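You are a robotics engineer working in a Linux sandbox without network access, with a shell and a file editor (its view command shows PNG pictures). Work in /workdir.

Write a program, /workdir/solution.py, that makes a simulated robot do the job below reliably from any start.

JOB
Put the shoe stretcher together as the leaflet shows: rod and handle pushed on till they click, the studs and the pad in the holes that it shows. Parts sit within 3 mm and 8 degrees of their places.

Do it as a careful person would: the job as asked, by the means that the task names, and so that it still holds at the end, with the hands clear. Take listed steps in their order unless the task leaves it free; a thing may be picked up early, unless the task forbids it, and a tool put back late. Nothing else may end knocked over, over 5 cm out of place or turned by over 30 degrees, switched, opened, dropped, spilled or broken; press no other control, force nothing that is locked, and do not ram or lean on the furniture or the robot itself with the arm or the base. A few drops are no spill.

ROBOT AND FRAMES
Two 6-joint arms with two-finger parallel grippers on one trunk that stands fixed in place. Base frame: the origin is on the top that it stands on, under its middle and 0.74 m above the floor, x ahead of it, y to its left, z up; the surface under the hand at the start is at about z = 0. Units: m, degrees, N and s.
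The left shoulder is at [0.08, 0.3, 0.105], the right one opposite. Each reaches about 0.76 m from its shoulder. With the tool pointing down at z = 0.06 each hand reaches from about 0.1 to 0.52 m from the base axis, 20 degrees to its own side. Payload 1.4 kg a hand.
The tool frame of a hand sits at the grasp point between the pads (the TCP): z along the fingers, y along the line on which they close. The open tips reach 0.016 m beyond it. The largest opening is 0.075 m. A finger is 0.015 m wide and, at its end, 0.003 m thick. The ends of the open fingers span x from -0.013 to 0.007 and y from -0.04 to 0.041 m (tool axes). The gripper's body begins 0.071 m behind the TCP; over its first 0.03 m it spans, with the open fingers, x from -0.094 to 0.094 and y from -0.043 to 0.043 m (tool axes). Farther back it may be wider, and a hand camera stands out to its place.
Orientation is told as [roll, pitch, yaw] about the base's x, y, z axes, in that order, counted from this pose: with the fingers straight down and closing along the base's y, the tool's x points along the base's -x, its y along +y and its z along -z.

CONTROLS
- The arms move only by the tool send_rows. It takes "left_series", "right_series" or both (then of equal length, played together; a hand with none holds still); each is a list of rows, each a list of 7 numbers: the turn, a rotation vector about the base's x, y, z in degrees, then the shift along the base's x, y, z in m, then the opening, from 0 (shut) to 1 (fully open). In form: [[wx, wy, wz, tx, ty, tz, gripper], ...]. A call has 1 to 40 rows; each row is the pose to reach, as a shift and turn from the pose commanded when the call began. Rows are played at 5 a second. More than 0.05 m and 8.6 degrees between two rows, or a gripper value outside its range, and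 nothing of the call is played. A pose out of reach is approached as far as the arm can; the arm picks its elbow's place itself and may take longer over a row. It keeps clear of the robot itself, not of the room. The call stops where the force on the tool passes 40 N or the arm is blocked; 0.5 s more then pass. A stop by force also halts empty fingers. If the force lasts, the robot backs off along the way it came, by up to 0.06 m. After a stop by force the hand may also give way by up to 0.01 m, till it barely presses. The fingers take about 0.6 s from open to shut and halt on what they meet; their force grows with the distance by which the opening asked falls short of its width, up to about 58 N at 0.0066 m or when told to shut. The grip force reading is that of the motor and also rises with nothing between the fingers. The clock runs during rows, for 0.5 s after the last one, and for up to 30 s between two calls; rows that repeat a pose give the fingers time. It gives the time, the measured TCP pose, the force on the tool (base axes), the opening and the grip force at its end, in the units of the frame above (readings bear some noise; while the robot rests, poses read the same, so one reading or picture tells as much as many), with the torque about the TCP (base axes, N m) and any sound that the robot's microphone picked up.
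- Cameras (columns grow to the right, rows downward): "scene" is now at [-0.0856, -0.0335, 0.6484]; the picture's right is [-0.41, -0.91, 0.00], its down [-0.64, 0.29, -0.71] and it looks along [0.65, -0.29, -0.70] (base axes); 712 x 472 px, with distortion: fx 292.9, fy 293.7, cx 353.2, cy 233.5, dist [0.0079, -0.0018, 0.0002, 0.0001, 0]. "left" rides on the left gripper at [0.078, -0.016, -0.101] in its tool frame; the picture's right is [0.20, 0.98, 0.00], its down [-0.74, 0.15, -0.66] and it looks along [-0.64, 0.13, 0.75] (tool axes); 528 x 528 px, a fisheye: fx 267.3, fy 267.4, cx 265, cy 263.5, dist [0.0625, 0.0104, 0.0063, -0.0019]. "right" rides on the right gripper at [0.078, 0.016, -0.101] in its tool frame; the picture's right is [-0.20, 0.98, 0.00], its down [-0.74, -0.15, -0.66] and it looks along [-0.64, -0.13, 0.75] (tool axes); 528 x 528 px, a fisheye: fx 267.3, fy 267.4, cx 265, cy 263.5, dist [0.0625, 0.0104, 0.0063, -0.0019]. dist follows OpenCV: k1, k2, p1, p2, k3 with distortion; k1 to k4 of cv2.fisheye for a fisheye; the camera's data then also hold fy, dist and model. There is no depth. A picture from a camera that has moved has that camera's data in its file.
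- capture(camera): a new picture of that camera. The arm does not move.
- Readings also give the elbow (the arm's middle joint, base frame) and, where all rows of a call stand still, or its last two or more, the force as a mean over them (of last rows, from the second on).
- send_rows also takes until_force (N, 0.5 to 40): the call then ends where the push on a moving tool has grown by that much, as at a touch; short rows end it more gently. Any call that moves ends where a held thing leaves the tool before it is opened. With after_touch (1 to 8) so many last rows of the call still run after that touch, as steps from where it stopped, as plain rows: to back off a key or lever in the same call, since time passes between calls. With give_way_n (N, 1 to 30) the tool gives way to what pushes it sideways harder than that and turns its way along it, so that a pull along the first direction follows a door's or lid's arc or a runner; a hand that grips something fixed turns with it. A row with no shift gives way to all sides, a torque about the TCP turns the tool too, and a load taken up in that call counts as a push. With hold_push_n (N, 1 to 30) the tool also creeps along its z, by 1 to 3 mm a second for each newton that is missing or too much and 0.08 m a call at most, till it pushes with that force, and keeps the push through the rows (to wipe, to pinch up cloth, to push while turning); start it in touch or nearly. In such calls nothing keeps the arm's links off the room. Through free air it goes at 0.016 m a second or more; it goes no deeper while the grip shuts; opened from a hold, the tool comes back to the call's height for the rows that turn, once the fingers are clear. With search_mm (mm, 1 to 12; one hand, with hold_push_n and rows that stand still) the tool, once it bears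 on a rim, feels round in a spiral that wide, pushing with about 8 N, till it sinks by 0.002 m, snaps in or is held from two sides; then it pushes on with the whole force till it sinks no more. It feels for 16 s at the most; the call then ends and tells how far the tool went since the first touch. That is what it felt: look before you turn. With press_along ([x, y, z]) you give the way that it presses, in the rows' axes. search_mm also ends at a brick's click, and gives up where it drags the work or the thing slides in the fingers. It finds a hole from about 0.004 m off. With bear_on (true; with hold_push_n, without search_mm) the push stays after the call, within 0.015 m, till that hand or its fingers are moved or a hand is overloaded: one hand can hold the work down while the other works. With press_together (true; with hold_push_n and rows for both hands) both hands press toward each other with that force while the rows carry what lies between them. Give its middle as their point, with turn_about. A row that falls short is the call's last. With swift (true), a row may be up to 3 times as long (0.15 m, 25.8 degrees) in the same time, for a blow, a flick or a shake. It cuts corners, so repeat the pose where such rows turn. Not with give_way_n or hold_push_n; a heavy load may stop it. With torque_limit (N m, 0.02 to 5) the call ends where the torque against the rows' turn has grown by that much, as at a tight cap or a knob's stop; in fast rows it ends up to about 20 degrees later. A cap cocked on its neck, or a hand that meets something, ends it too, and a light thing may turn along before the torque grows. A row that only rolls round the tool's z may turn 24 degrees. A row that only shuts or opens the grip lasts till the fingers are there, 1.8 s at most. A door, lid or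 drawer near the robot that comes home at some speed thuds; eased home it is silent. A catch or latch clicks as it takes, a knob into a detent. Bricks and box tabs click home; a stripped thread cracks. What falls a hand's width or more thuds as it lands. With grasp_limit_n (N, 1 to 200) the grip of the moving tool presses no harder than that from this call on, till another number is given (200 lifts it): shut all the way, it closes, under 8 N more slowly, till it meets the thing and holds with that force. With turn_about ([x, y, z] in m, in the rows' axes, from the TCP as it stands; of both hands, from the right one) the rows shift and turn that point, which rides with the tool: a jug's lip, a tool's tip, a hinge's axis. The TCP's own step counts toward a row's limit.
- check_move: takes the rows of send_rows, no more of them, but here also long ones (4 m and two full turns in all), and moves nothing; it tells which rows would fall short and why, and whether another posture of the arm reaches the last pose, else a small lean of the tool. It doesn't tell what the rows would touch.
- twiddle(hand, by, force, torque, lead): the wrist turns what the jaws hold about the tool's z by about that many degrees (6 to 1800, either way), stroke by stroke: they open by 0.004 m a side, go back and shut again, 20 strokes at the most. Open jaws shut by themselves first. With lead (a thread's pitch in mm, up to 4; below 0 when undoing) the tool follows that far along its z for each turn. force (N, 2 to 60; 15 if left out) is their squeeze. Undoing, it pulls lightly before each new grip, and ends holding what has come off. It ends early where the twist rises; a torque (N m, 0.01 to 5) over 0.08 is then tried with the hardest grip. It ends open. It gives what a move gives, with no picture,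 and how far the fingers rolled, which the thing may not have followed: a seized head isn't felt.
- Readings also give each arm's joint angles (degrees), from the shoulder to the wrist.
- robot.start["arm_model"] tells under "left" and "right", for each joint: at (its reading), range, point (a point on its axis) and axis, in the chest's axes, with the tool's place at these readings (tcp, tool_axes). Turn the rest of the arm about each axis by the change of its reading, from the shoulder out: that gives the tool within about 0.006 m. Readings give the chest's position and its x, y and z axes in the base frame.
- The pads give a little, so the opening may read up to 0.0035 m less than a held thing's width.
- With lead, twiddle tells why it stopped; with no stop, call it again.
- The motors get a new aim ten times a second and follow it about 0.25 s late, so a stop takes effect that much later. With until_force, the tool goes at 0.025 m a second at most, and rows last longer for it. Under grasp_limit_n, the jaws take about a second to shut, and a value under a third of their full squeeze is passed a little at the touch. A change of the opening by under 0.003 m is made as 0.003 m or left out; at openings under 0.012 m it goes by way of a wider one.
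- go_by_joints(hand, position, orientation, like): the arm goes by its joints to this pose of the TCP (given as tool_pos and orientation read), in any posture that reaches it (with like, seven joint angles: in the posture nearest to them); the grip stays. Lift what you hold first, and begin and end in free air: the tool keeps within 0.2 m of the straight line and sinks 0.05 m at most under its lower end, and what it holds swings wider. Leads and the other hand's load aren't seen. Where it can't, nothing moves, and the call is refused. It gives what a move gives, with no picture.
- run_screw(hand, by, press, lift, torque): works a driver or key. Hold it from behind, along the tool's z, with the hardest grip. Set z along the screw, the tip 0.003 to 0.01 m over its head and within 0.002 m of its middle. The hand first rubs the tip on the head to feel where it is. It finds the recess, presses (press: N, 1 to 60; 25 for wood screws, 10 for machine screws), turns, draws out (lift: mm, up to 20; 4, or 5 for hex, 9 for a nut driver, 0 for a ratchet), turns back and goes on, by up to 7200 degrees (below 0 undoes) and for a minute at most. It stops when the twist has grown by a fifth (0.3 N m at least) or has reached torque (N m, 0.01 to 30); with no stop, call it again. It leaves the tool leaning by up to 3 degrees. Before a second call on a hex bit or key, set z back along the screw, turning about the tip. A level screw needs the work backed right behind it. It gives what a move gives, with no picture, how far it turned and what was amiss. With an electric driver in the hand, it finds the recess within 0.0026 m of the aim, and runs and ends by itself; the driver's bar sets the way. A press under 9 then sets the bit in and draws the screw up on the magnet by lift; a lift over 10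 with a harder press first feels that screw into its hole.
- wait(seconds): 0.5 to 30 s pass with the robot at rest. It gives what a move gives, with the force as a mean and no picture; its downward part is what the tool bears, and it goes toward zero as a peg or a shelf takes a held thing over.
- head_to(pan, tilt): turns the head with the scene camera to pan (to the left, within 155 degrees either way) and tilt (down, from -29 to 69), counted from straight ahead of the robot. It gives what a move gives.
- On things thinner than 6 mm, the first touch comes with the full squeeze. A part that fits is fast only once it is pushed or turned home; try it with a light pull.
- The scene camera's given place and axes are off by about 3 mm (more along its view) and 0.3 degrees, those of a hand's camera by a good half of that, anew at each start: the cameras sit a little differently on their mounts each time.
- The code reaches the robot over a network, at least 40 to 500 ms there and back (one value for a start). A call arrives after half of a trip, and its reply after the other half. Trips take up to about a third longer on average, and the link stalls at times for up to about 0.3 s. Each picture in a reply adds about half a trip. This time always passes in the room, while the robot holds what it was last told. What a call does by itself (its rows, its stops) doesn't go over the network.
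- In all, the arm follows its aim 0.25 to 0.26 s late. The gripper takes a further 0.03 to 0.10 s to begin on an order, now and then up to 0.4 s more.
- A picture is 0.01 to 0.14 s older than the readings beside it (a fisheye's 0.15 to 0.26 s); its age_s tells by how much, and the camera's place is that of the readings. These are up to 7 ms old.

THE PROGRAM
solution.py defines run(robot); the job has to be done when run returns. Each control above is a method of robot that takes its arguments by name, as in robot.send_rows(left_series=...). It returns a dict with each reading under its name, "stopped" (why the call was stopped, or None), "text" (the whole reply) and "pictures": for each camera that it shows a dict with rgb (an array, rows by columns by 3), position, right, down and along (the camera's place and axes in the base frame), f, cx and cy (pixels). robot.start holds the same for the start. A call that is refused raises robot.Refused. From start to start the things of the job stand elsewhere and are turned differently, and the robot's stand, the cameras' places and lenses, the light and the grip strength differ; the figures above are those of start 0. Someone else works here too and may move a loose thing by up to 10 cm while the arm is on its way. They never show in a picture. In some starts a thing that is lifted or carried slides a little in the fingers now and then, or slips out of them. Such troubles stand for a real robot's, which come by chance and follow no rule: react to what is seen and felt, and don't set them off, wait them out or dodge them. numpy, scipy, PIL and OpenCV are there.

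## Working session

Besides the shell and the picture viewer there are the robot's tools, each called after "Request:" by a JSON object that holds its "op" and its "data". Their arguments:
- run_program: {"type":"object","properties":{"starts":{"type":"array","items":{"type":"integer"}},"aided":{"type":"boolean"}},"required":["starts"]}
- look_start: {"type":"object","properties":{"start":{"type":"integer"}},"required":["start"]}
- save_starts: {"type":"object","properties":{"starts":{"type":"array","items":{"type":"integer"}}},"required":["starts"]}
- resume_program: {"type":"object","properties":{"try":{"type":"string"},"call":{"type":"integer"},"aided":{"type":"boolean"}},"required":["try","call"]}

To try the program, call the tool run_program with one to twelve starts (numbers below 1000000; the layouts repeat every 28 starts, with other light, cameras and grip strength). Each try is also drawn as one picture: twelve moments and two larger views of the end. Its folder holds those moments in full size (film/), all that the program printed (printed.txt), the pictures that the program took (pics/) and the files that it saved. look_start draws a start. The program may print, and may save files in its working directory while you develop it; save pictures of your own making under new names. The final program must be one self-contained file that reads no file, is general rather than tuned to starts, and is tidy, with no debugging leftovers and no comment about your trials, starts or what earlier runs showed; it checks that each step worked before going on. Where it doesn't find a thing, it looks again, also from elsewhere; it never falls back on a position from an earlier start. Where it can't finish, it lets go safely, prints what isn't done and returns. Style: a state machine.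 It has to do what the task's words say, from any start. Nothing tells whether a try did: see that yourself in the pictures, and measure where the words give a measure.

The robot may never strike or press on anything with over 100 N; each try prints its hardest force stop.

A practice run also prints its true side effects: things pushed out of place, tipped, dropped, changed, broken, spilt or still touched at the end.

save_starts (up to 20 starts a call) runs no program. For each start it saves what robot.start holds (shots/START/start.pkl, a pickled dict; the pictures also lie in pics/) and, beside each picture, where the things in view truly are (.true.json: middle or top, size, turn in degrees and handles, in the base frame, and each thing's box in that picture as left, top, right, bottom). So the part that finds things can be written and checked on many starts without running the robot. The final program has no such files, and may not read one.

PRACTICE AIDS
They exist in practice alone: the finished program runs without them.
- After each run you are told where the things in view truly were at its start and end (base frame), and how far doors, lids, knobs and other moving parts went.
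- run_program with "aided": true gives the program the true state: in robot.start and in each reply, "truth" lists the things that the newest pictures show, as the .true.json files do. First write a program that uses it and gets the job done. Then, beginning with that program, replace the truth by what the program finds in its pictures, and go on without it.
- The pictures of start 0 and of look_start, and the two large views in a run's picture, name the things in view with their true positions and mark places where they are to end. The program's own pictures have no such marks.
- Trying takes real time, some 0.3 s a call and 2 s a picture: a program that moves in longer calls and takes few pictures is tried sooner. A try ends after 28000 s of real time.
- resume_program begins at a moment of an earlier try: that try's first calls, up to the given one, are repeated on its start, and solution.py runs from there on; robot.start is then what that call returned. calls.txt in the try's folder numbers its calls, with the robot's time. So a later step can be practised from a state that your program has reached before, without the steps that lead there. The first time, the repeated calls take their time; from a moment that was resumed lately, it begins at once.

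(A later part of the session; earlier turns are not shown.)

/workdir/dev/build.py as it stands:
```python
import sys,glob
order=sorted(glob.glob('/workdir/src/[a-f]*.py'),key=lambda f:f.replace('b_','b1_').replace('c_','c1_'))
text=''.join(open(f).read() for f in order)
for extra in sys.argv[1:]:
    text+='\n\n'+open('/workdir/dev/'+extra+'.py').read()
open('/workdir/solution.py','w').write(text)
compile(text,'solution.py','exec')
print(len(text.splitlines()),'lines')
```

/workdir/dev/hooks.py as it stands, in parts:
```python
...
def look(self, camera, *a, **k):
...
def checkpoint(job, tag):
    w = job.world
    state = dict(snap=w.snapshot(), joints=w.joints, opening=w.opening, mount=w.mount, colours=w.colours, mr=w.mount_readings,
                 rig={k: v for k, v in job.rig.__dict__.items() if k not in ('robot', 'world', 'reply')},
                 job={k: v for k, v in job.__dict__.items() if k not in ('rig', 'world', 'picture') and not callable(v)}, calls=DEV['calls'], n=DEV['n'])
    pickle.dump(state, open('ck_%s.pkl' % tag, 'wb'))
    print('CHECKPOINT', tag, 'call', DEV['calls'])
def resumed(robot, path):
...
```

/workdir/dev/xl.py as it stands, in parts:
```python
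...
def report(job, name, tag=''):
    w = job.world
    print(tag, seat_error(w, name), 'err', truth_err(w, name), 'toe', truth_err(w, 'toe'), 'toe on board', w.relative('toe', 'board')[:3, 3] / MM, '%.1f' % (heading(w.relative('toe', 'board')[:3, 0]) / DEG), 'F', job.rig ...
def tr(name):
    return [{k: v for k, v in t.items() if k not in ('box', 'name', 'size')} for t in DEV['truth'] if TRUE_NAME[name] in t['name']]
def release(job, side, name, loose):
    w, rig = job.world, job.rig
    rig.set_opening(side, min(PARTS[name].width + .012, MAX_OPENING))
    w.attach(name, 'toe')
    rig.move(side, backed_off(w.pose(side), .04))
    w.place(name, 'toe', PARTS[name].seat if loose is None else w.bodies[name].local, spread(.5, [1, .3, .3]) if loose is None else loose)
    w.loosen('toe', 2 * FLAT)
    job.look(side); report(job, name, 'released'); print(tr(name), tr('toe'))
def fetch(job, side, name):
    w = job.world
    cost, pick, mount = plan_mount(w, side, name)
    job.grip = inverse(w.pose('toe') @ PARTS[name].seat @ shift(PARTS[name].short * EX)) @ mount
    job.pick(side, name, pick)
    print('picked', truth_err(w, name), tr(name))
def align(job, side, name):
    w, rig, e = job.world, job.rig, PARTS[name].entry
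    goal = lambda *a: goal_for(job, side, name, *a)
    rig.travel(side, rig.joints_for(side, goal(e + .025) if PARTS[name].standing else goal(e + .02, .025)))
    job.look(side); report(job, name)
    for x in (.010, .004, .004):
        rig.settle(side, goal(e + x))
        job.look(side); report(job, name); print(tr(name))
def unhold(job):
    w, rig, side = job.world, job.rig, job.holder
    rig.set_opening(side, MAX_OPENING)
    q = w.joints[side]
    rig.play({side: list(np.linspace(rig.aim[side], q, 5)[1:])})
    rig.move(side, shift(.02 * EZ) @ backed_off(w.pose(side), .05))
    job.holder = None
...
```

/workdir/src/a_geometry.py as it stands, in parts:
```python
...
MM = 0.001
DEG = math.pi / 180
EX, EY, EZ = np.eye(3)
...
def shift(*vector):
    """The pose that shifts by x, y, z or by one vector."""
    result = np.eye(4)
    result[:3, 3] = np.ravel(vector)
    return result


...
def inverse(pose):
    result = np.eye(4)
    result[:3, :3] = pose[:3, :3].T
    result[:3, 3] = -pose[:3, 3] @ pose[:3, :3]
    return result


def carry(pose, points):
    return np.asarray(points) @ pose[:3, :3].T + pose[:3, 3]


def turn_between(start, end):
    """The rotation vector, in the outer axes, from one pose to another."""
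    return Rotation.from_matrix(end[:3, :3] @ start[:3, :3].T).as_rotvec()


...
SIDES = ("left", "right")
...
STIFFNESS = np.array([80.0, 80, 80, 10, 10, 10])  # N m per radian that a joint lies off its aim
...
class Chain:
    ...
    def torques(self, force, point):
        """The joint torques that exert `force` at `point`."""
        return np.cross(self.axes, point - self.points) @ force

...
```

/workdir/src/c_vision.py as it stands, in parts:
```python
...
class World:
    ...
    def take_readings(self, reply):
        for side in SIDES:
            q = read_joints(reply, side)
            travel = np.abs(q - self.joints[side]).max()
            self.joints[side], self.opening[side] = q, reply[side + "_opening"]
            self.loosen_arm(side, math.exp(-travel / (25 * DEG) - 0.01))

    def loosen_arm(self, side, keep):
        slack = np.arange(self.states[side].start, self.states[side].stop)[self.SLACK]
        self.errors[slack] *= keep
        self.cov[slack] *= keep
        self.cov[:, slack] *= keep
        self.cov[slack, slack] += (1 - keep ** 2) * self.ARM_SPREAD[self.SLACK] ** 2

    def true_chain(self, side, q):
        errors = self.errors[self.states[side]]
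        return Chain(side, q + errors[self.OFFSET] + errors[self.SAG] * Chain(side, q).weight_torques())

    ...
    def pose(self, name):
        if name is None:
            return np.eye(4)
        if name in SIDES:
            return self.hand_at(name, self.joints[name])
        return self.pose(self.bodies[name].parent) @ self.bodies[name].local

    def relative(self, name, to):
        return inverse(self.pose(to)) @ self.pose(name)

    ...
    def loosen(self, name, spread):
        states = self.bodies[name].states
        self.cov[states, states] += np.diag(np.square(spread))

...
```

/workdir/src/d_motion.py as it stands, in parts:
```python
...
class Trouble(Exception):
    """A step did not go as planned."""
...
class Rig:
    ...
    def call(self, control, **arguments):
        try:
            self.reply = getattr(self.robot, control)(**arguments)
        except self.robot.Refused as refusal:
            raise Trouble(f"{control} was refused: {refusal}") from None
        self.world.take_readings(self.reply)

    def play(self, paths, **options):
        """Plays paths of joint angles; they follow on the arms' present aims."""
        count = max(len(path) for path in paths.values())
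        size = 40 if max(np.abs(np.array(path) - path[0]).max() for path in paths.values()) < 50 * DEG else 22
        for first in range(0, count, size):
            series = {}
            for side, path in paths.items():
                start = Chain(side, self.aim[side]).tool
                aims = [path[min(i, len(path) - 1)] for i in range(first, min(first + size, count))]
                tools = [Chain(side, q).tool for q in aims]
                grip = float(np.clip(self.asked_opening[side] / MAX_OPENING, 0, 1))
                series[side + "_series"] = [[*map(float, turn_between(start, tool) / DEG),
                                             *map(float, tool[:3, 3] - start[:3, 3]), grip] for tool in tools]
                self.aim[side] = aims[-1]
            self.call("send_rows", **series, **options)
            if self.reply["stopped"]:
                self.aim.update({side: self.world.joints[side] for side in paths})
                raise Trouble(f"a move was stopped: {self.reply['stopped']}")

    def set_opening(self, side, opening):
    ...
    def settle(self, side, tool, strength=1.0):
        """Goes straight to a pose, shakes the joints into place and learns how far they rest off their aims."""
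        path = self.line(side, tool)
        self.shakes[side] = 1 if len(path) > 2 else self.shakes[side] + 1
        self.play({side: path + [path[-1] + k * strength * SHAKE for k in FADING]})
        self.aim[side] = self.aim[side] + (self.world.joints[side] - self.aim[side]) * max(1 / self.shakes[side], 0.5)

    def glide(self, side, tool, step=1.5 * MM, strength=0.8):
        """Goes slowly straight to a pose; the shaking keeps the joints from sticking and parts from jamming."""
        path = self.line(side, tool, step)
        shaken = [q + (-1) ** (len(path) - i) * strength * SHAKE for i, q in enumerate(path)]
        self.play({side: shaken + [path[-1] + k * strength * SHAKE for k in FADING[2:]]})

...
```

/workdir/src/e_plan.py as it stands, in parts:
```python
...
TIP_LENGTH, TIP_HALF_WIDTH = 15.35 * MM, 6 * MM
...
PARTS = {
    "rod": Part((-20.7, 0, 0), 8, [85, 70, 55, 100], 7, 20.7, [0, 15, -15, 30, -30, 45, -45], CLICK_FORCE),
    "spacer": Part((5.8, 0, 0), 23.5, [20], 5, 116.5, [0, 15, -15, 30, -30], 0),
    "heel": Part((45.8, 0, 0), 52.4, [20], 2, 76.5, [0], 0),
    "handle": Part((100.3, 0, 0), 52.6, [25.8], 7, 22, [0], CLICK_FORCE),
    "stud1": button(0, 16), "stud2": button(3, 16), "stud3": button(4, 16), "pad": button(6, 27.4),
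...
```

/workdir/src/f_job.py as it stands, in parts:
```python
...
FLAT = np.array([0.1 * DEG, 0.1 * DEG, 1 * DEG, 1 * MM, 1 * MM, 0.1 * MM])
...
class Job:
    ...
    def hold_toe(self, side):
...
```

View /workdir/v/a.png

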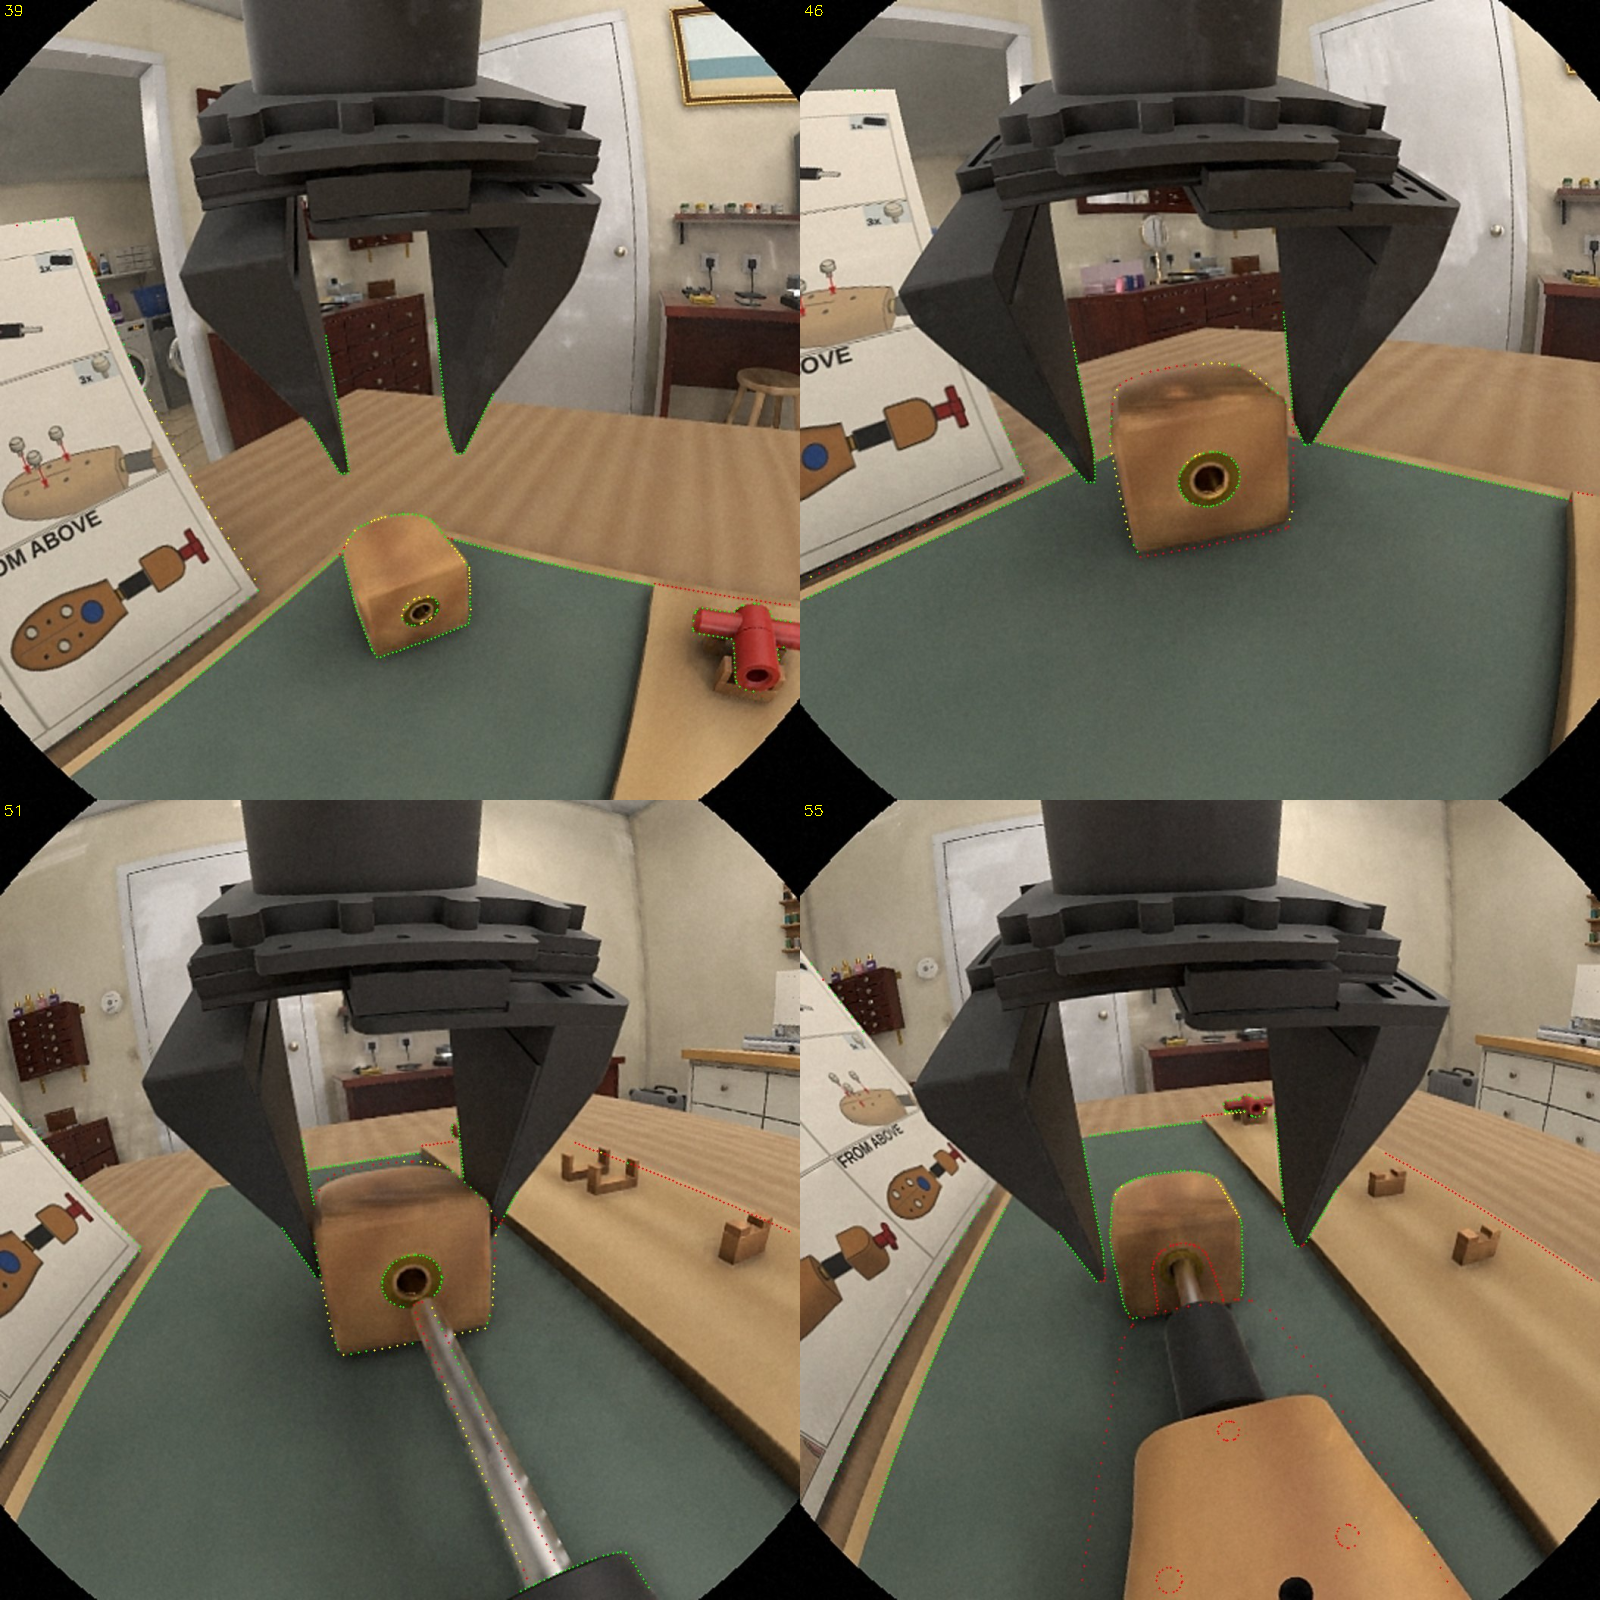

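```bash
cd /workdir && python3 - <<'E'
p='/workdir/src/d_motion.py'
s=open(p).read()
s=s.replace("""                raise Trouble(f"a move was stopped: {self.reply['stopped']}")
""","""                raise Trouble(f"a move was stopped: {self.reply['stopped']}")
""")
s=s.replace("""        self.world.take_readings(self.reply)

""","""        self.world.take_readings(self.reply)
        self.heard.append(str(self.reply.get("heard", "")))

""")
open(p,'w').write(s)
E
cat >> dev/xl.py <<'E'
_goal_for = goal_for
def goal_for(job, side, name, x, z=0, y=0):
    if name in ('heel', 'handle'):
        return job.world.pose('toe') @ PARTS[name].seat @ shift(x, y, z) @ inverse(job.world.relative(name, side))
    return _goal_for(job, side, name, x, z, y)
def push(job, side, name, top, stop=True):
    w, rig, other = job.world, job.rig, job.holder
    q0 = dict(w.joints); axis = w.pose('toe')[:3, 0]; mouth = w.pose(name)[:3, 3]
    tips = carry(w.pose(other), TIP_LENGTH * EZ); t0 = {s: w.pose(s) for s in SIDES}
    rest = dict(rig.aim)
    def aims(f):
        return {side: rest[side] + w.true_chain(side, q0[side]).torques(-f * axis, mouth) / STIFFNESS,
                other: rest[other] + w.true_chain(other, q0[other]).torques(f * axis, tips) / STIFFNESS}
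    f0 = 0; rig.heard.clear()
    for f in list(range(3, top + 1, 3)) + [0]:
        if f and stop and any(rig.heard): continue
        n = 1 + int(abs(f - f0) / 1.5)
        fs = list(np.linspace(f0, f, n + 1)[1:]) + [f]; f0 = f
        rig.play({s: [aims(k)[s] for k in fs] for s in SIDES})
        R = w.pose('toe')[:3, :3]
        print(f, *[x for s in (side, other) for x in (s, (w.pose(s)[:3, 3] - t0[s][:3, 3]) @ R / MM, turn_between(t0[s], w.pose(s)) @ R / DEG, np.array(rig.reply[s + '_ft_force']) @ R)])
    w.loosen('toe', 2 * FLAT); w.loosen_arm(side, .3)
    job.look(side); report(job, name, 'pushed'); print(tr(name), tr('toe'))
E
cat > dev/x4.py <<'E'
def run(robot):
    job = resumed(robot, '/workdir/runs/016_start6/ck_spacer.pkl'); w = job.world; rig = job.rig
    fetch(job, 'right', 'heel')
    job.hold_toe('left')
    align(job, 'right', 'heel')
    checkpoint(job, 'aligned')
    for x in (.066, .04, 0):
        rig.glide('right', goal_for(job, 'right', 'heel', x, .001), .002)
        w.loosen('toe', FLAT)
        job.look('right'); report(job, 'heel', x); print(tr('heel'), tr('toe'))
    push(job, 'right', 'heel', 9)
    release(job, 'right', 'heel', None)
    checkpoint(job, 'heel')
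    fetch(job, 'right', 'handle')
    align(job, 'right', 'handle')
    checkpoint(job, 'aligned2')
    for x in (.012, 0):
        rig.glide('right', goal_for(job, 'right', 'handle', x), .002)
        w.loosen('toe', FLAT)
        job.look('right'); report(job, 'handle', x); print(tr('handle'), tr('toe'))
    checkpoint(job, 'entered')
    push(job, 'right', 'handle', 33)
    unhold(job)
    release(job, 'right', 'handle', None)
    checkpoint(job, 'handle')
E
python3 dev/build.py hooks xl x4
```

```text
1477 lines
```

Request:
{"op": "resume_program", "data": {"try": "016_start6", "call": 97, "aided": true}}

```text
start 6: the program crashed; ended at 399 s after 88 calls; force stops 0; side effects: ss toe is still touched; ss handle is still touched; picture: runs/017_start6/film.png
truly, at the start (base frame, m): stretcher toe block middle [0.351, -0.082, 0.031], turned 127.0 degrees; length spacer middle [0.45, -0.378, 0.035], turned -45.0 degrees; stretcher heel block middle [0.65, -0.306, 0.032], turned 9.0 degrees; bunion stud middle [0.156, -0.113, 0.032], turned -45.0 degrees; bunion stud middle [0.19, -0.147, 0.032], turned -45.0 degrees; bunion stud middle [0.223, -0.181, 0.032], turned -45.0 degrees; instep pad middle [0.216, -0.088, 0.032], turned -45.0 degrees; stretcher rod middle [0.344, -0.272, 0.033], turned -135.0 degrees; parts rack middle [0.361, -0.276, 0.021], turned -45.0 degrees; shoe stretcher project board middle [0.424, -0.212, 0.005], turned -45.0 degrees; shoe stretcher leaflet middle [0.611, -0.002, 0.133], turned -45.0 degrees
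truly, at the end (base frame, m): stretcher toe block middle [0.331, -0.059, 0.031], turned 136.0 degrees; length spacer middle [0.405, -0.131, 0.032], turned -44.0 degrees; stretcher heel block middle [0.441, -0.168, 0.032], turned -44.0 degrees; bunion stud middle [0.156, -0.113, 0.032], turned -45.0 degrees; bunion stud middle [0.19, -0.147, 0.032], turned -45.0 degrees; bunion stud middle [0.224, -0.181, 0.032], turned -45.0 degrees; instep pad middle [0.216, -0.088, 0.032], turned -45.0 degrees; stretcher handle middle [0.467, -0.206, 0.039], turned 130.0 degrees; shoe stretcher project board middle [0.424, -0.212, 0.005], turned -45.0 degrees; parts rack middle [0.361, -0.276, 0.021], turned -45.0 degrees; shoe stretcher leaflet middle [0.611, -0.002, 0.133], turned -45.0 degrees
43.2  23.8] -2.0 F [2.2, -2.4, -0.1] [-1.5, 1.7, 12.8]
[{'centre': [0.461, -0.212, 0.039], 'yaw': 133.0, 'tilt': 142, 'foot_top_z': [0.02, 0.058]}] [{'centre': [0.332, -0.061, 0.031], 'yaw': -150.0, 'tilt': 90, 'foot_top_z': [0.009, 0.053]}]
CHECKPOINT entered call 175
3 right [-0.9  0.3 -0.3] [ 0.1  0.2 -0.1] [5.2 0.  0.3] left [0.9 1.4 0.6] [ 0.2 -0.2  0.2] [-3.1  0.3 13.7]
6 right [-2.1  0.6 -0.7] [ 0.1  0.4 -0. ] [ 6.3 -1.2  0.6] left [1.5 2.3 0.9] [ 0.4 -0.4  0.3] [-9.1  0.4 14.4]
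9 right [-3.4  0.6 -1. ] [0.1 0.7 0.1] [ 9.6 -1.9  0.7] left [2.4 2.5 1.4] [ 0.6 -0.6  0.4] [-10.4   1.   12.3]
12 right [-4.4  1.9 -1.1] [ 0.2  1.  -0.1] [11.9 -2.6  1.2] left [3.2 4.1 2.1] [ 0.7 -0.8  0.5] [-14.6   1.1  13.2]
15 right [-5.4  2.9 -1.3] [ 0.5  1.1 -0. ] [13.6  0.3  1.1] left [3.9 4.9 2.2] [ 0.9 -0.9  0.6] [-17.2   1.   12.6]
18 right [-6.1  3.4 -1.4] [ 0.6  1.3 -0.2] [18.   0.3  1.3] left [4.9 5.6 2.6] [ 1.  -1.2  0.6] [-19.4   1.3  13. ]
21 right [-7.3  4.5 -1.8] [ 1.   1.5 -0.2] [20.6 -0.9  1.5] left [6.2 6.1 3.2] [ 1.2 -1.5  0.8] [-22.3   1.5  10.8]
24 right [-8.2  4.6 -2. ] [ 1.2  1.6 -0.1] [23.   1.   1.1] left [6.9 6.9 3.9] [ 1.4 -1.7  0.8] [-23.9   0.3  12.4]
27 right [-9.3  5.2 -2. ] [ 1.3  1.8 -0.1] [25.3  0.9  1.7] left [8.5 7.2 4.3] [ 1.5 -2.1  1.3] [-27.1   0.1  11.1]
   [185] send_rows stopped=stopped in row 4 (left hand): the arm was blocked (hand on something outside); the commanded pose is now the measured one stops so far: 1 | stopped in row 4 (left hand): the arm was blocked (hand on something outside); the commanded pose is now the measured one ["left joints allow a turn about the tool's z of", "right joints allow a turn about the tool's z of", 'stops so far']
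Traceback (most recent call last):
  File "solution.py", line 1474, in run
    push(job, 'right', 'handle', 33)
    ~~~~^^^^^^^^^^^^^^^^^^^^^^^^^^^^
  File "solution.py", line 1446, in push
    rig.play({s: [aims(k)[s] for k in fs] for s in SIDES})
    ~~~~~~~~^^^^^^^^^^^^^^^^^^^^^^^^^^^^^^^^^^^^^^^^^^^^^^
  File "solution.py", line 1007, in play
    raise Trouble(f"a move was stopped: {self.reply['stopped']}")
<run_path>.Trouble: a move was stopped: stopped in row 4 (left hand): the arm was blocked (hand on something outside); the commanded pose is now the measured one
```

```bash
cd /workdir && cut -c1-200 runs/017_start6/printed.txt | grep -v "  look" | head -50
```

```text
   approach miss [-1.2  0.3  0.7] [ 0.2 -0.3 -0.1]
   approach miss [-0.1  1.3  2.1] [ 0.   0.2 -0.1]
   approach miss [1.1 0.2 1.4] [-0.1  0.3 -0. ]
   approach miss [ 1.6 -0.8  0.6] [ 0.   0.1 -0. ]
   closed 0.0513 50.0
picked [ 1.1 -8.5 -0.3] [{'centre': [0.648, -0.307, 0.059], 'yaw': 9.0, 'tilt': 1, 'foot_top_z': [0.035, 0.082]}]
   approach miss [0.4 0.  0.5] [-0.  -0.   0.1]
 at [97.7 -2.7 19.8] tilt [ 0.3 -0.8] err [-0.1 -6.7  1.3] toe [ 0.5 -5.1 -0.8] toe on board [-82.1  39.7  22.9] -1.0 F [3.2, 0.1, 0.0] [0.1, -0.8, 11.2]
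 at [87.3 -1.9  3.3] tilt [-0.2  0.6] err [ 0.4 -6.2  0.6] toe [ 0.9 -5.  -0.8] toe on board [-81.8  39.9  22.8] -0.9 F [0.0, -0.1, 1.2] [0.5, -1.4, 11.9]
[{'centre': [0.503, -0.244, 0.033], 'yaw': -46.0, 'tilt': 2, 'foot_top_z': [0.009, 0.057]}]
 at [84.9  0.7  2.8] tilt [-0.4  1.1] err [-0.2 -5.8  0.3] toe [ 0.5 -5.  -0.8] toe on board [-82.1  39.9  22.8] -0.9 F [0.1, -0.9, 1.0] [0.1, -1.2, 11.3]
[{'centre': [0.503, -0.241, 0.033], 'yaw': -46.0, 'tilt': 1, 'foot_top_z': [0.009, 0.056]}]
 at [84.1  1.5  2.9] tilt [-0.2  1. ] err [-0.5 -5.6  0.3] toe [ 0.4 -5.  -0.8] toe on board [-82.2  40.   22.8] -0.9 F [-0.1, -0.3, 1.2] [0.2, -0.5, 11.1]
[{'centre': [0.503, -0.24, 0.033], 'yaw': -46.0, 'tilt': 1, 'foot_top_z': [0.009, 0.056]}]
CHECKPOINT aligned call 135
0.066 at [75.1  6.6  2.2] tilt [2.2 1.3] err [-1.2 -6.1  1. ] toe [ 0.4 -0.1 -0.7] toe on board [-85.   41.1  22.9] -3.8 F [-0.8, -1.7, 0.0] [-0.3, -0.6, 11.8]
[{'centre': [0.496, -0.232, 0.032], 'yaw': -46.0, 'tilt': 1, 'foot_top_z': [0.009, 0.056]}] [{'centre': [0.338, -0.07, 0.031], 'yaw': -71.0, 'tilt': 90, 'foot_top_z': [0.009, 0.053]}]
0.04 at [69.2  7.5  2.8] tilt [-1.9  5.7] err [-2.  -6.1  1. ] toe [ 5.1 -0.9 -0.6] toe on board [-85.5  39.5  23. ] -4.6 F [3.4, -5.6, -2.1] [0.1, 0.1, 12.2]
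[{'centre': [0.489, -0.231, 0.035], 'yaw': -51.0, 'tilt': 4, 'foot_top_z': [0.01, 0.06]}] [{'centre': [0.335, -0.066, 0.031], 'yaw': -47.0, 'tilt': 90, 'foot_top_z': [0.009, 0.053]}]
0 at [46.4  3.9  4.2] tilt [-3.6  8.3] err [-3.2 -6.   0.9] toe [10.3 -2.8 -1.6] toe on board [-86.1  37.5  23.2] -4.4 F [9.1, -7.5, 0.6] [-2.2, 0.9, 14.4]
[{'centre': [0.47, -0.218, 0.038], 'yaw': -53.0, 'tilt': 6, 'foot_top_z': [0.012, 0.064]}] [{'centre': [0.331, -0.062, 0.032], 'yaw': -49.0, 'tilt': 89, 'foot_top_z': [0.009, 0.055]}]
3 right [-2.2 -0.1 -0. ] [0.  0.3 0.2] [12.8  1.6 -0.5] left [0.2 1.  0.6] [0.1 0.  0.2] [-3.8 -1.2 13.9]
6 right [-3.4 -0.3 -0.8] [-0.1  0.5  0.3] [15.1 -1.2 -0.5] left [0.9 1.7 1. ] [ 0.3 -0.1  0.3] [-11.    0.6  14.1]
9 right [-4.6 -0.5 -1. ] [-0.2  0.8  0.5] [17.3  0.3  0.3] left [1.2 2.7 1.4] [ 0.4 -0.2  0.4] [-12.5  -0.1  12.2]
0 right [-2.5 -0.6 -0.1] [-0.1  0.5  0.3] [10.1  1.3 -1.1] left [-1.2 -0.2  0. ] [-0.1  0.5  0. ] [-2.6 -0.5 13. ]
pushed at [45.7  2.5  3.1] tilt [-3.8  7.8] err [-2.1 -5.5  1.1] toe [10.2 -3.1 -1.4] toe on board [-87.6  37.9  23.5] -4.0 F [7.5, -6.9, -1.1] [-2.0, 1.6, 13.0]
[{'centre': [0.467, -0.216, 0.037], 'yaw': -52.0, 'tilt': 5, 'foot_top_z': [0.012, 0.063]}] [{'centre': [0.33, -0.061, 0.032], 'yaw': -48.0, 'tilt': 89, 'foot_top_z': [0.009, 0.055]}]
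released at [ 0.6 -0.3  0.1] tilt [0.  0.2] err [-56.4  -6.   -0.2] toe [ 2.2 -5.4 -0.7] toe on board [-95.5  37.7  23.4] -2.8 F [0.8, -1.4, -1.0] [-2.6, 2.0, 13.0]
[{'centre': [0.469, -0.216, 0.032], 'yaw': -52.0, 'tilt': 0, 'foot_top_z': [0.009, 0.055]}] [{'centre': [0.33, -0.061, 0.031], 'yaw': 133.0, 'tilt': 90, 'foot_top_z': [0.009, 0.053]}]
CHECKPOINT heel call 149
   approach miss [-1.3  0.  -0.2] [-0.2 -0.4 -0. ]
   approach miss [ 0.8 -0.5 -0. ] [0.  0.2 0.2]
   closed 0.053 50.1
picked [-1.  -8.2  0. ] [{'centre': [0.538, -0.434, 0.056], 'yaw': 169.0, 'tilt': 91, 'foot_top_z': [0.046, 0.065]}]
 at [45.8  2.9 31.6] tilt [0.3 0.1] err [ 1.  -5.9  0.1] toe [ 0.1 -5.2 -0.6] toe on board [-97.6  37.7  23.4] -2.9 F [-1.4, -0.8, 0.7] [-0.9, 1.9, 12.0]
 at [46.5  5.8 26.2] tilt [-1.1  5.3] err [-0.  -5.1 -3.3] toe [-0.7 -6.4 -0.5] toe on board [-97.8  37.3  23.6] -2.9 F [-2.6, -1.1, 7.6] [-0.6, 0.7, 12.3]
[{'centre': [0.493, -0.236, 0.064], 'yaw': 62.0, 'tilt': 91, 'foot_top_z': [0.053, 0.075]}]
 at [ 26.6  -1.2 -15.3] tilt [-0.5 -1.3] err n/a toe [-0.7 -6.5 -0.5] toe on board [-97.8  37.3  23.7] -2.9 F [1.0, -0.5, 3.9] [-1.3, 0.8, 11.8]
[]
 at [ 14.7  -5.  -10.7] tilt [ 0.8 -3.1] err n/a toe [-0.7 -6.5 -0.5] toe on board [-97.8  37.3  23.7] -2.8 F [-1.3, -0.6, -0.4] [-1.0, 1.1, 12.7]
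[]
CHECKPOINT aligned2 call 171
0.012 at [10.1 -8.  -6.2] tilt [-0.5 -0.7] err [-4.  -5.9 -9.2] toe [ 0.2 -4.9 -0.7] toe on board [-96.8  39.5  23.6] -2.3 F [2.7, -0.8, 0.7] [-1.6, 1.0, 12.0]
[{'centre': [0.465, -0.219, 0.036], 'yaw': 133.0, 'tilt': 143, 'foot_top_z': [0.017, 0.055]}] [{'centre': [0.331, -0.061, 0.031], 'yaw': -144.0, 'tilt': 90, 'foot_top_z': [0.009, 0.053]}]
0 at [ -5.3 -10.   -3.6] tilt [-0.8  0.5] err [-5.2 -5.  -9.7] toe [ 5.8 -2.1 -0.2] toe on board [-90.3  43.2  23.8] -2.0 F [2.2, -2.4, -0.1] [-1.5, 1.7, 12.8]
[{'centre': [0.461, -0.212, 0.039], 'yaw': 133.0, 'tilt': 142, 'foot_top_z': [0.02, 0.058]}] [{'centre': [0.332, -0.061, 0.031], 'yaw': -150.0, 'tilt': 90, 'foot_top_z': [0.009, 0.053]}]
CHECKPOINT entered call 175
3 right [-0.9  0.3 -0.3] [ 0.1  0.2 -0.1] [5.2 0.  0.3] left [0.9 1.4 0.6] [ 0.2 -0.2  0.2] [-3.1  0.3 13.7]
6 right [-2.1  0.6 -0.7] [ 0.1  0.4 -0. ] [ 6.3 -1.2  0.6] left [1.5 2.3 0.9] [ 0.4 -0.4  0.3] [-9.1  0.4 14.4]
9 right [-3.4  0.6 -1. ] [0.1 0.7 0.1] [ 9.6 -1.9  0.7] left [2.4 2.5 1.4] [ 0.6 -0.6  0.4] [-10.4   1.   12.3]
```

```bash
cd /workdir && cat > dev/x5.py <<'E'
def run(robot):
    job = resumed(robot, '/workdir/runs/015_start6/ck_aligned.pkl'); w = job.world; rig = job.rig
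    np.set_printoptions(precision=2)
    rig.settle('right', shift(.03 * EZ) @ w.pose('right'))
    rig.settle('right', w.pose('right'))
    print('q', w.joints['right'] / DEG)
    for j in (3, 4, 5, 0, 1, 2):
        a0 = rig.aim['right'].copy(); q0 = w.joints['right'].copy(); r0 = np.delete(np.array(rig.reply['right_joint angles']), 2)
        for s in (.2, .4, .6, .9, 1.2, .9, .6, .3, 0, -.3, -.6, 0):
            rig.play({'right': [a0 + s * DEG * np.eye(6)[j]] * 2})
            print(j + 1, s, (w.joints['right'] - q0) / DEG, np.delete(np.array(rig.reply['right_joint angles']), 2) - r0)
E
python3 dev/build.py hooks xl x5
```

```text
1463 lines
```

Request:
{"op": "resume_program", "data": {"try": "015_start6", "call": 83, "aided": true}}

```text
start 6: the program ran to its end; ended at 271 s after 74 calls; force stops 0; side effects: ss spacer is still touched; picture: runs/018_start6/film.png
truly, at the start (base frame, m): stretcher toe block middle [0.351, -0.082, 0.031], turned 127.0 degrees; length spacer middle [0.45, -0.378, 0.035], turned -45.0 degrees; stretcher heel block middle [0.65, -0.306, 0.032], turned 9.0 degrees; bunion stud middle [0.156, -0.113, 0.032], turned -45.0 degrees; bunion stud middle [0.19, -0.147, 0.032], turned -45.0 degrees; bunion stud middle [0.223, -0.181, 0.032], turned -45.0 degrees; instep pad middle [0.216, -0.088, 0.032], turned -45.0 degrees; stretcher rod middle [0.344, -0.272, 0.033], turned -135.0 degrees; parts rack middle [0.361, -0.276, 0.021], turned -45.0 degrees; shoe stretcher project board middle [0.424, -0.212, 0.005], turned -45.0 degrees; shoe stretcher leaflet middle [0.611, -0.002, 0.133], turned -45.0 degrees
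truly, at the end (base frame, m): stretcher toe block middle [0.345, -0.077, 0.031], turned 116.0 degrees; length spacer middle [0.499, -0.237, 0.065], turned -46.0 degrees; stretcher heel block middle [0.65, -0.306, 0.032], turned 9.0 degrees; bunion stud middle [0.156, -0.113, 0.032], turned -45.0 degrees; bunion stud middle [0.19, -0.147, 0.032], turned -45.0 degrees; bunion stud middle [0.224, -0.181, 0.032], turned -45.0 degrees; instep pad middle [0.216, -0.089, 0.032], turned -45.0 degrees; stretcher rod middle [0.433, -0.168, 0.033], turned -136.0 degrees; shoe stretcher project board middle [0.424, -0.212, 0.005], turned -45.0 degrees; parts rack middle [0.361, -0.276, 0.021], turned -45.0 degrees; shoe stretcher leaflet middle [0.611, -0.002, 0.133], turned -45.0 degrees
4  0.1 -0.1  0.1  0.  -0.1]
1 0.9 [ 0.73  0.02 -0.06  0.04  0.    0.03] [ 0.7  0.  -0.1  0.1  0.   0. ]
1 1.2 [ 0.94 -0.06  0.1  -0.12 -0.06  0.03] [ 1.   0.1 -0.1  0.1  0.   0. ]
1 0.9 [ 0.87 -0.09  0.15 -0.13 -0.05  0.05] [ 0.9  0.  -0.1  0.1  0.   0. ]
1 0.6 [ 0.71 -0.14  0.27 -0.2  -0.06  0.  ] [ 0.7  0.  -0.1  0.1  0.   0. ]
1 0.3 [ 0.57 -0.11  0.18 -0.15 -0.05  0.05] [ 0.6  0.  -0.1  0.1  0.   0. ]
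1 0 [ 0.31 -0.08  0.18 -0.17 -0.05  0.1 ] [ 0.3  0.  -0.1  0.   0.   0. ]
1 -0.3 [ 0.07 -0.1   0.24 -0.13  0.01  0.07] [0.1 0.  0.  0.  0.  0. ]
1 -0.6 [-0.28 -0.23  0.61 -0.38  0.    0.02] [-0.2  0.   0.2  0.   0.   0. ]
1 0 [-0.03 -0.06  0.35 -0.13  0.    0.19] [0.  0.  0.1 0.1 0.  0.2]
2 0.2 [ 0.01  0.    0.02 -0.02  0.    0.01] [0. 0. 0. 0. 0. 0.]
2 0.4 [ 0.02 -0.08  0.47 -0.39  0.    0.02] [ 0.   0.   0.4 -0.4  0.   0. ]
2 0.6 [-0.04 -0.08  0.7  -0.63 -0.   -0.04] [ 0.   0.   0.7 -0.7  0.   0. ]
2 0.9 [ 0.01  0.11  0.55 -0.17 -0.01 -0.02] [ 0.   0.2  0.5 -0.1  0.   0. ]
2 1.2 [ 0.    0.22  0.45 -0.31  0.02  0.05] [ 0.   0.3  0.5 -0.3  0.   0. ]
2 0.9 [ 0.    0.22  0.38 -0.11 -0.01 -0.03] [ 0.   0.3  0.4 -0.1  0.   0. ]
2 0.6 [ 0.    0.23  0.09  0.1  -0.06  0.06] [0.  0.3 0.1 0.1 0.  0. ]
2 0.3 [ 0.07  0.24 -0.09 -0.07  0.06 -0.02] [ 0.1  0.4 -0.3  0.   0.1  0. ]
2 0 [ 0.04  0.22  0.17 -0.45  0.08  0.03] [ 0.   0.2  0.3 -0.6  0.1  0. ]
2 -0.3 [-0.02  0.11  0.35 -0.17  0.1   0.02] [ 0.   0.3  0.3 -0.1  0.1 -0.1]
2 -0.6 [-0.03 -0.28  0.51 -0.52  0.04 -0.07] [ 0.  -0.1  0.4 -0.5  0.1 -0.1]
2 0 [ 0.01 -0.21  0.44 -0.15  0.06  0.02] [ 0.  -0.1  0.4 -0.1  0.1  0. ]
3 0.2 [ 0.07  0.08 -0.02 -0.19  0.03  0.05] [ 0.1  0.   0.1 -0.3  0.   0. ]
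3 0.4 [ 0.04  0.03  0.05 -0.23  0.02  0.02] [ 0.   0.   0.1 -0.3  0.   0. ]
3 0.6 [ 0.06  0.11  0.37  0.02 -0.    0.03] [ 0.1  0.   0.5 -0.1  0.  -0.1]
3 0.9 [ 0.05  0.07  0.4   0.02 -0.    0.02] [ 0.1  0.   0.5 -0.1  0.   0. ]
3 1.2 [ 0.01  0.05  0.71 -0.19  0.05 -0.01] [ 0.   0.   0.8 -0.3  0.  -0.1]
3 0.9 [-0.    0.07  0.66 -0.1  -0.03 -0.01] [ 0.   0.   0.7 -0.2  0.  -0.1]
3 0.6 [ 0.01  0.11 -0.42  0.39  0.06  0.02] [ 0.   0.1 -0.4  0.3  0.  -0.1]
3 0.3 [-0.01  0.14 -0.5   0.37 -0.   -0.01] [ 0.   0.  -0.4  0.2  0.   0. ]
3 0 [-0.11  0.06 -0.63  0.01 -0.18 -0.38] [-0.1  0.  -0.6  0.  -0.2 -0.4]
3 -0.3 [-0.12  0.05 -0.6  -0.02 -0.18 -0.39] [-0.1  0.1 -0.6  0.  -0.2 -0.4]
3 -0.6 [-0.08  0.06 -0.55 -0.36 -0.14 -0.4 ] [-0.1  0.  -0.5 -0.5 -0.2 -0.4]
3 0 [-0.11  0.05 -0.07 -0.4  -0.2  -0.36] [-0.1  0.  -0.1 -0.5 -0.2 -0.4]
```

```bash
cd /workdir && cat runs/018_start6/printed.txt
```

```text
q [ 6.93 40.04 60.82 72.86  7.8  52.67]
4 0.2 [ 0.   -0.01  0.29 -0.06  0.04  0.03] [-0.1  0.   0.3 -0.1  0.   0. ]
4 0.4 [ 0.02  0.04 -0.16  0.62  0.01  0.08] [ 0.   0.  -0.2  0.6  0.   0. ]
4 0.6 [-0.04  0.06 -0.24  0.62  0.08  0.02] [-0.1  0.  -0.2  0.6  0.   0. ]
4 0.9 [-0.04  0.06 -0.19  0.71  0.06  0.04] [-0.1  0.  -0.1  0.6  0.   0. ]
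4 1.2 [-0.1   0.08  0.08  0.7   0.02  0.02] [-0.2  0.   0.1  0.7  0.   0. ]
4 0.9 [-0.07  0.03  0.09  0.96  0.06  0.08] [-0.1  0.   0.1  1.   0.   0. ]
4 0.6 [-0.02  0.1  -0.03  0.79  0.02  0.09] [-0.1  0.   0.1  0.7  0.   0. ]
4 0.3 [-0.03  0.04  0.07  0.61  0.04  0.06] [-0.1  0.   0.1  0.6  0.   0. ]
4 0 [ 0.08  0.02 -0.25  0.6   0.02  0.03] [ 0.   0.  -0.2  0.5  0.   0.1]
4 -0.3 [-0.01  0.07 -0.73  0.04  0.04  0.1 ] [-0.1  0.  -0.6 -0.1  0.   0. ]
4 -0.6 [-0.06  0.05 -0.7   0.02  0.03  0.05] [-0.1  0.  -0.7 -0.1  0.   0. ]
4 0 [-0.06  0.04 -0.09 -0.44  0.01  0.07] [-0.1  0.  -0.1 -0.4  0.   0.1]
5 0.2 [0. 0. 0. 0. 0. 0.] [ 0.   0.   0.   0.   0.  -0.1]
5 0.4 [-0.01  0.12 -0.55  0.8   0.15 -0.06] [ 0.   0.  -0.4  0.7  0.1 -0.1]
5 0.6 [-0.02  0.13 -0.61  0.8   0.24  0.02] [-0.1  0.  -0.4  0.7  0.1 -0.1]
5 0.9 [-0.    0.07 -0.58  0.79  0.59 -0.06] [ 0.   0.  -0.5  0.7  0.5 -0.1]
5 1.2 [ 0.03  0.01 -0.5   0.75  0.95 -0.03] [ 0.   0.  -0.5  0.7  0.9 -0.1]
5 0.9 [ 0.03 -0.02 -0.44  0.64  0.89 -0.04] [ 0.   0.  -0.5  0.6  0.9 -0.1]
5 0.6 [ 0.1   0.06 -0.58  0.79  0.96  0.03] [ 0.   0.  -0.5  0.7  0.9 -0.1]
5 0.3 [ 0.03  0.   -0.17  0.25  0.69 -0.06] [ 0.   0.  -0.2  0.2  0.7 -0.1]
5 0 [ 0.03  0.01 -0.19  0.35  0.25 -0.04] [ 0.   0.  -0.2  0.3  0.2 -0.1]
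5 -0.3 [ 0.05  0.08 -0.31  0.48 -0.18 -0.01] [ 0.   0.  -0.2  0.3 -0.3 -0.1]
5 -0.6 [ 0.1   0.01 -0.24  0.49 -0.18  0.04] [ 0.1  0.  -0.2  0.4 -0.3 -0.1]
5 0 [ 0.03  0.05 -0.36  0.64 -0.13 -0.02] [ 0.   0.  -0.3  0.5 -0.2 -0.1]
6 0.2 [ 0.    0.   -0.03  0.02  0.    0.  ] [0. 0. 0. 0. 0. 0.]
6 0.4 [-0.03  0.04 -0.03  0.16  0.01  0.29] [0.  0.  0.  0.2 0.  0.3]
6 0.6 [-0.03  0.07 -0.1   0.2   0.01  0.29] [0.  0.  0.  0.2 0.  0.3]
6 0.9 [ 0.07 -0.    0.02  0.08  0.2   0.57] [0.1 0.  0.  0.2 0.2 0.6]
6 1.2 [-0.04  0.06 -0.11  0.19 -0.01  0.67] [-0.1  0.   0.   0.2  0.   0.7]
6 0.9 [-0.04  0.06 -0.11  0.19 -0.01  0.67] [-0.1  0.   0.   0.2  0.   0.7]
6 0.6 [ 0.06 -0.02  0.18 -0.05  0.21  0.66] [0.  0.  0.2 0.  0.2 0.7]
6 0.3 [-0.03  0.01 -0.17  0.43  0.21  0.31] [ 0.   0.  -0.1  0.5  0.2  0.3]
6 0 [-0.05  0.03 -0.15  0.4   0.21  0.28] [-0.1  0.  -0.1  0.5  0.2  0.3]
6 -0.3 [-0.03  0.04 -0.16  0.41  0.21  0.31] [ 0.   0.  -0.1  0.5  0.2  0.3]
6 -0.6 [-0.04 -0.01 -0.2   0.37  0.25 -0.12] [-0.1  0.  -0.3  0.5  0.2 -0.1]
6 0 [-0.07  0.1  -0.42  0.33  0.13 -0.06] [-0.1  0.  -0.2  0.2  0.1  0. ]
1 0.2 [ 0.15 -0.04  0.07 -0.03 -0.01 -0.05] [ 0.2  0.  -0.1  0.1  0.  -0.1]
1 0.4 [ 0.27 -0.03  0.04 -0.01  0.01  0.07] [ 0.3  0.  -0.1  0.1  0.   0. ]
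1 0.6 [ 0.36 -0.03  0.07 -0.05 -0.01 -0.04] [ 0.4  0.1 -0.1  0.1  0.  -0.1]
1 0.9 [ 0.73  0.02 -0.06  0.04  0.    0.03] [ 0.7  0.  -0.1  0.1  0.   0. ]
1 1.2 [ 0.94 -0.06  0.1  -0.12 -0.06  0.03] [ 1.   0.1 -0.1  0.1  0.   0. ]
1 0.9 [ 0.87 -0.09  0.15 -0.13 -0.05  0.05] [ 0.9  0.  -0.1  0.1  0.   0. ]
1 0.6 [ 0.71 -0.14  0.27 -0.2  -0.06  0.  ] [ 0.7  0.  -0.1  0.1  0.   0. ]
1 0.3 [ 0.57 -0.11  0.18 -0.15 -0.05  0.05] [ 0.6  0.  -0.1  0.1  0.   0. ]
1 0 [ 0.31 -0.08  0.18 -0.17 -0.05  0.1 ] [ 0.3  0.  -0.1  0.   0.   0. ]
1 -0.3 [ 0.07 -0.1   0.24 -0.13  0.01  0.07] [0.1 0.  0.  0.  0.  0. ]
1 -0.6 [-0.28 -0.23  0.61 -0.38  0.    0.02] [-0.2  0.   0.2  0.   0.   0. ]
1 0 [-0.03 -0.06  0.35 -0.13  0.    0.19] [0.  0.  0.1 0.1 0.  0.2]
2 0.2 [ 0.01  0.    0.02 -0.02  0.    0.01] [0. 0. 0. 0. 0. 0.]
2 0.4 [ 0.02 -0.08  0.47 -0.39  0.    0.02] [ 0.   0.   0.4 -0.4  0.   0. ]
2 0.6 [-0.04 -0.08  0.7  -0.63 -0.   -0.04] [ 0.   0.   0.7 -0.7  0.   0. ]
2 0.9 [ 0.01  0.11  0.55 -0.17 -0.01 -0.02] [ 0.   0.2  0.5 -0.1  0.   0. ]
2 1.2 [ 0.    0.22  0.45 -0.31  0.02  0.05] [ 0.   0.3  0.5 -0.3  0.   0. ]
2 0.9 [ 0.    0.22  0.38 -0.11 -0.01 -0.03] [ 0.   0.3  0.4 -0.1  0.   0. ]
2 0.6 [ 0.    0.23  0.09  0.1  -0.06  0.06] [0.  0.3 0.1 0.1 0.  0. ]
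2 0.3 [ 0.07  0.24 -0.09 -0.07  0.06 -0.02] [ 0.1  0.4 -0.3  0.   0.1  0. ]
2 0 [ 0.04  0.22  0.17 -0.45  0.08  0.03] [ 0.   0.2  0.3 -0.6  0.1  0. ]
2 -0.3 [-0.02  0.11  0.35 -0.17  0.1   0.02] [ 0.   0.3  0.3 -0.1  0.1 -0.1]
2 -0.6 [-0.03 -0.28  0.51 -0.52  0.04 -0.07] [ 0.  -0.1  0.4 -0.5  0.1 -0.1]
2 0 [ 0.01 -0.21  0.44 -0.15  0.06  0.02] [ 0.  -0.1  0.4 -0.1  0.1  0. ]
3 0.2 [ 0.07  0.08 -0.02 -0.19  0.03  0.05] [ 0.1  0.   0.1 -0.3  0.   0. ]
3 0.4 [ 0.04  0.03  0.05 -0.23  0.02  0.02] [ 0.   0.   0.1 -0.3  0.   0. ]
3 0.6 [ 0.06  0.11  0.37  0.02 -0.    0.03] [ 0.1  0.   0.5 -0.1  0.  -0.1]
3 0.9 [ 0.05  0.07  0.4   0.02 -0.    0.02] [ 0.1  0.   0.5 -0.1  0.   0. ]
3 1.2 [ 0.01  0.05  0.71 -0.19  0.05 -0.01] [ 0.   0.   0.8 -0.3  0.  -0.1]
3 0.9 [-0.    0.07  0.66 -0.1  -0.03 -0.01] [ 0.   0.   0.7 -0.2  0.  -0.1]
3 0.6 [ 0.01  0.11 -0.42  0.39  0.06  0.02] [ 0.   0.1 -0.4  0.3  0.  -0.1]
3 0.3 [-0.01  0.14 -0.5   0.37 -0.   -0.01] [ 0.   0.  -0.4  0.2  0.   0. ]
3 0 [-0.11  0.06 -0.63  0.01 -0.18 -0.38] [-0.1  0.  -0.6  0.  -0.2 -0.4]
3 -0.3 [-0.12  0.05 -0.6  -0.02 -0.18 -0.39] [-0.1  0.1 -0.6  0.  -0.2 -0.4]
3 -0.6 [-0.08  0.06 -0.55 -0.36 -0.14 -0.4 ] [-0.1  0.  -0.5 -0.5 -0.2 -0.4]
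3 0 [-0.11  0.05 -0.07 -0.4  -0.2  -0.36] [-0.1  0.  -0.1 -0.5 -0.2 -0.4]
```

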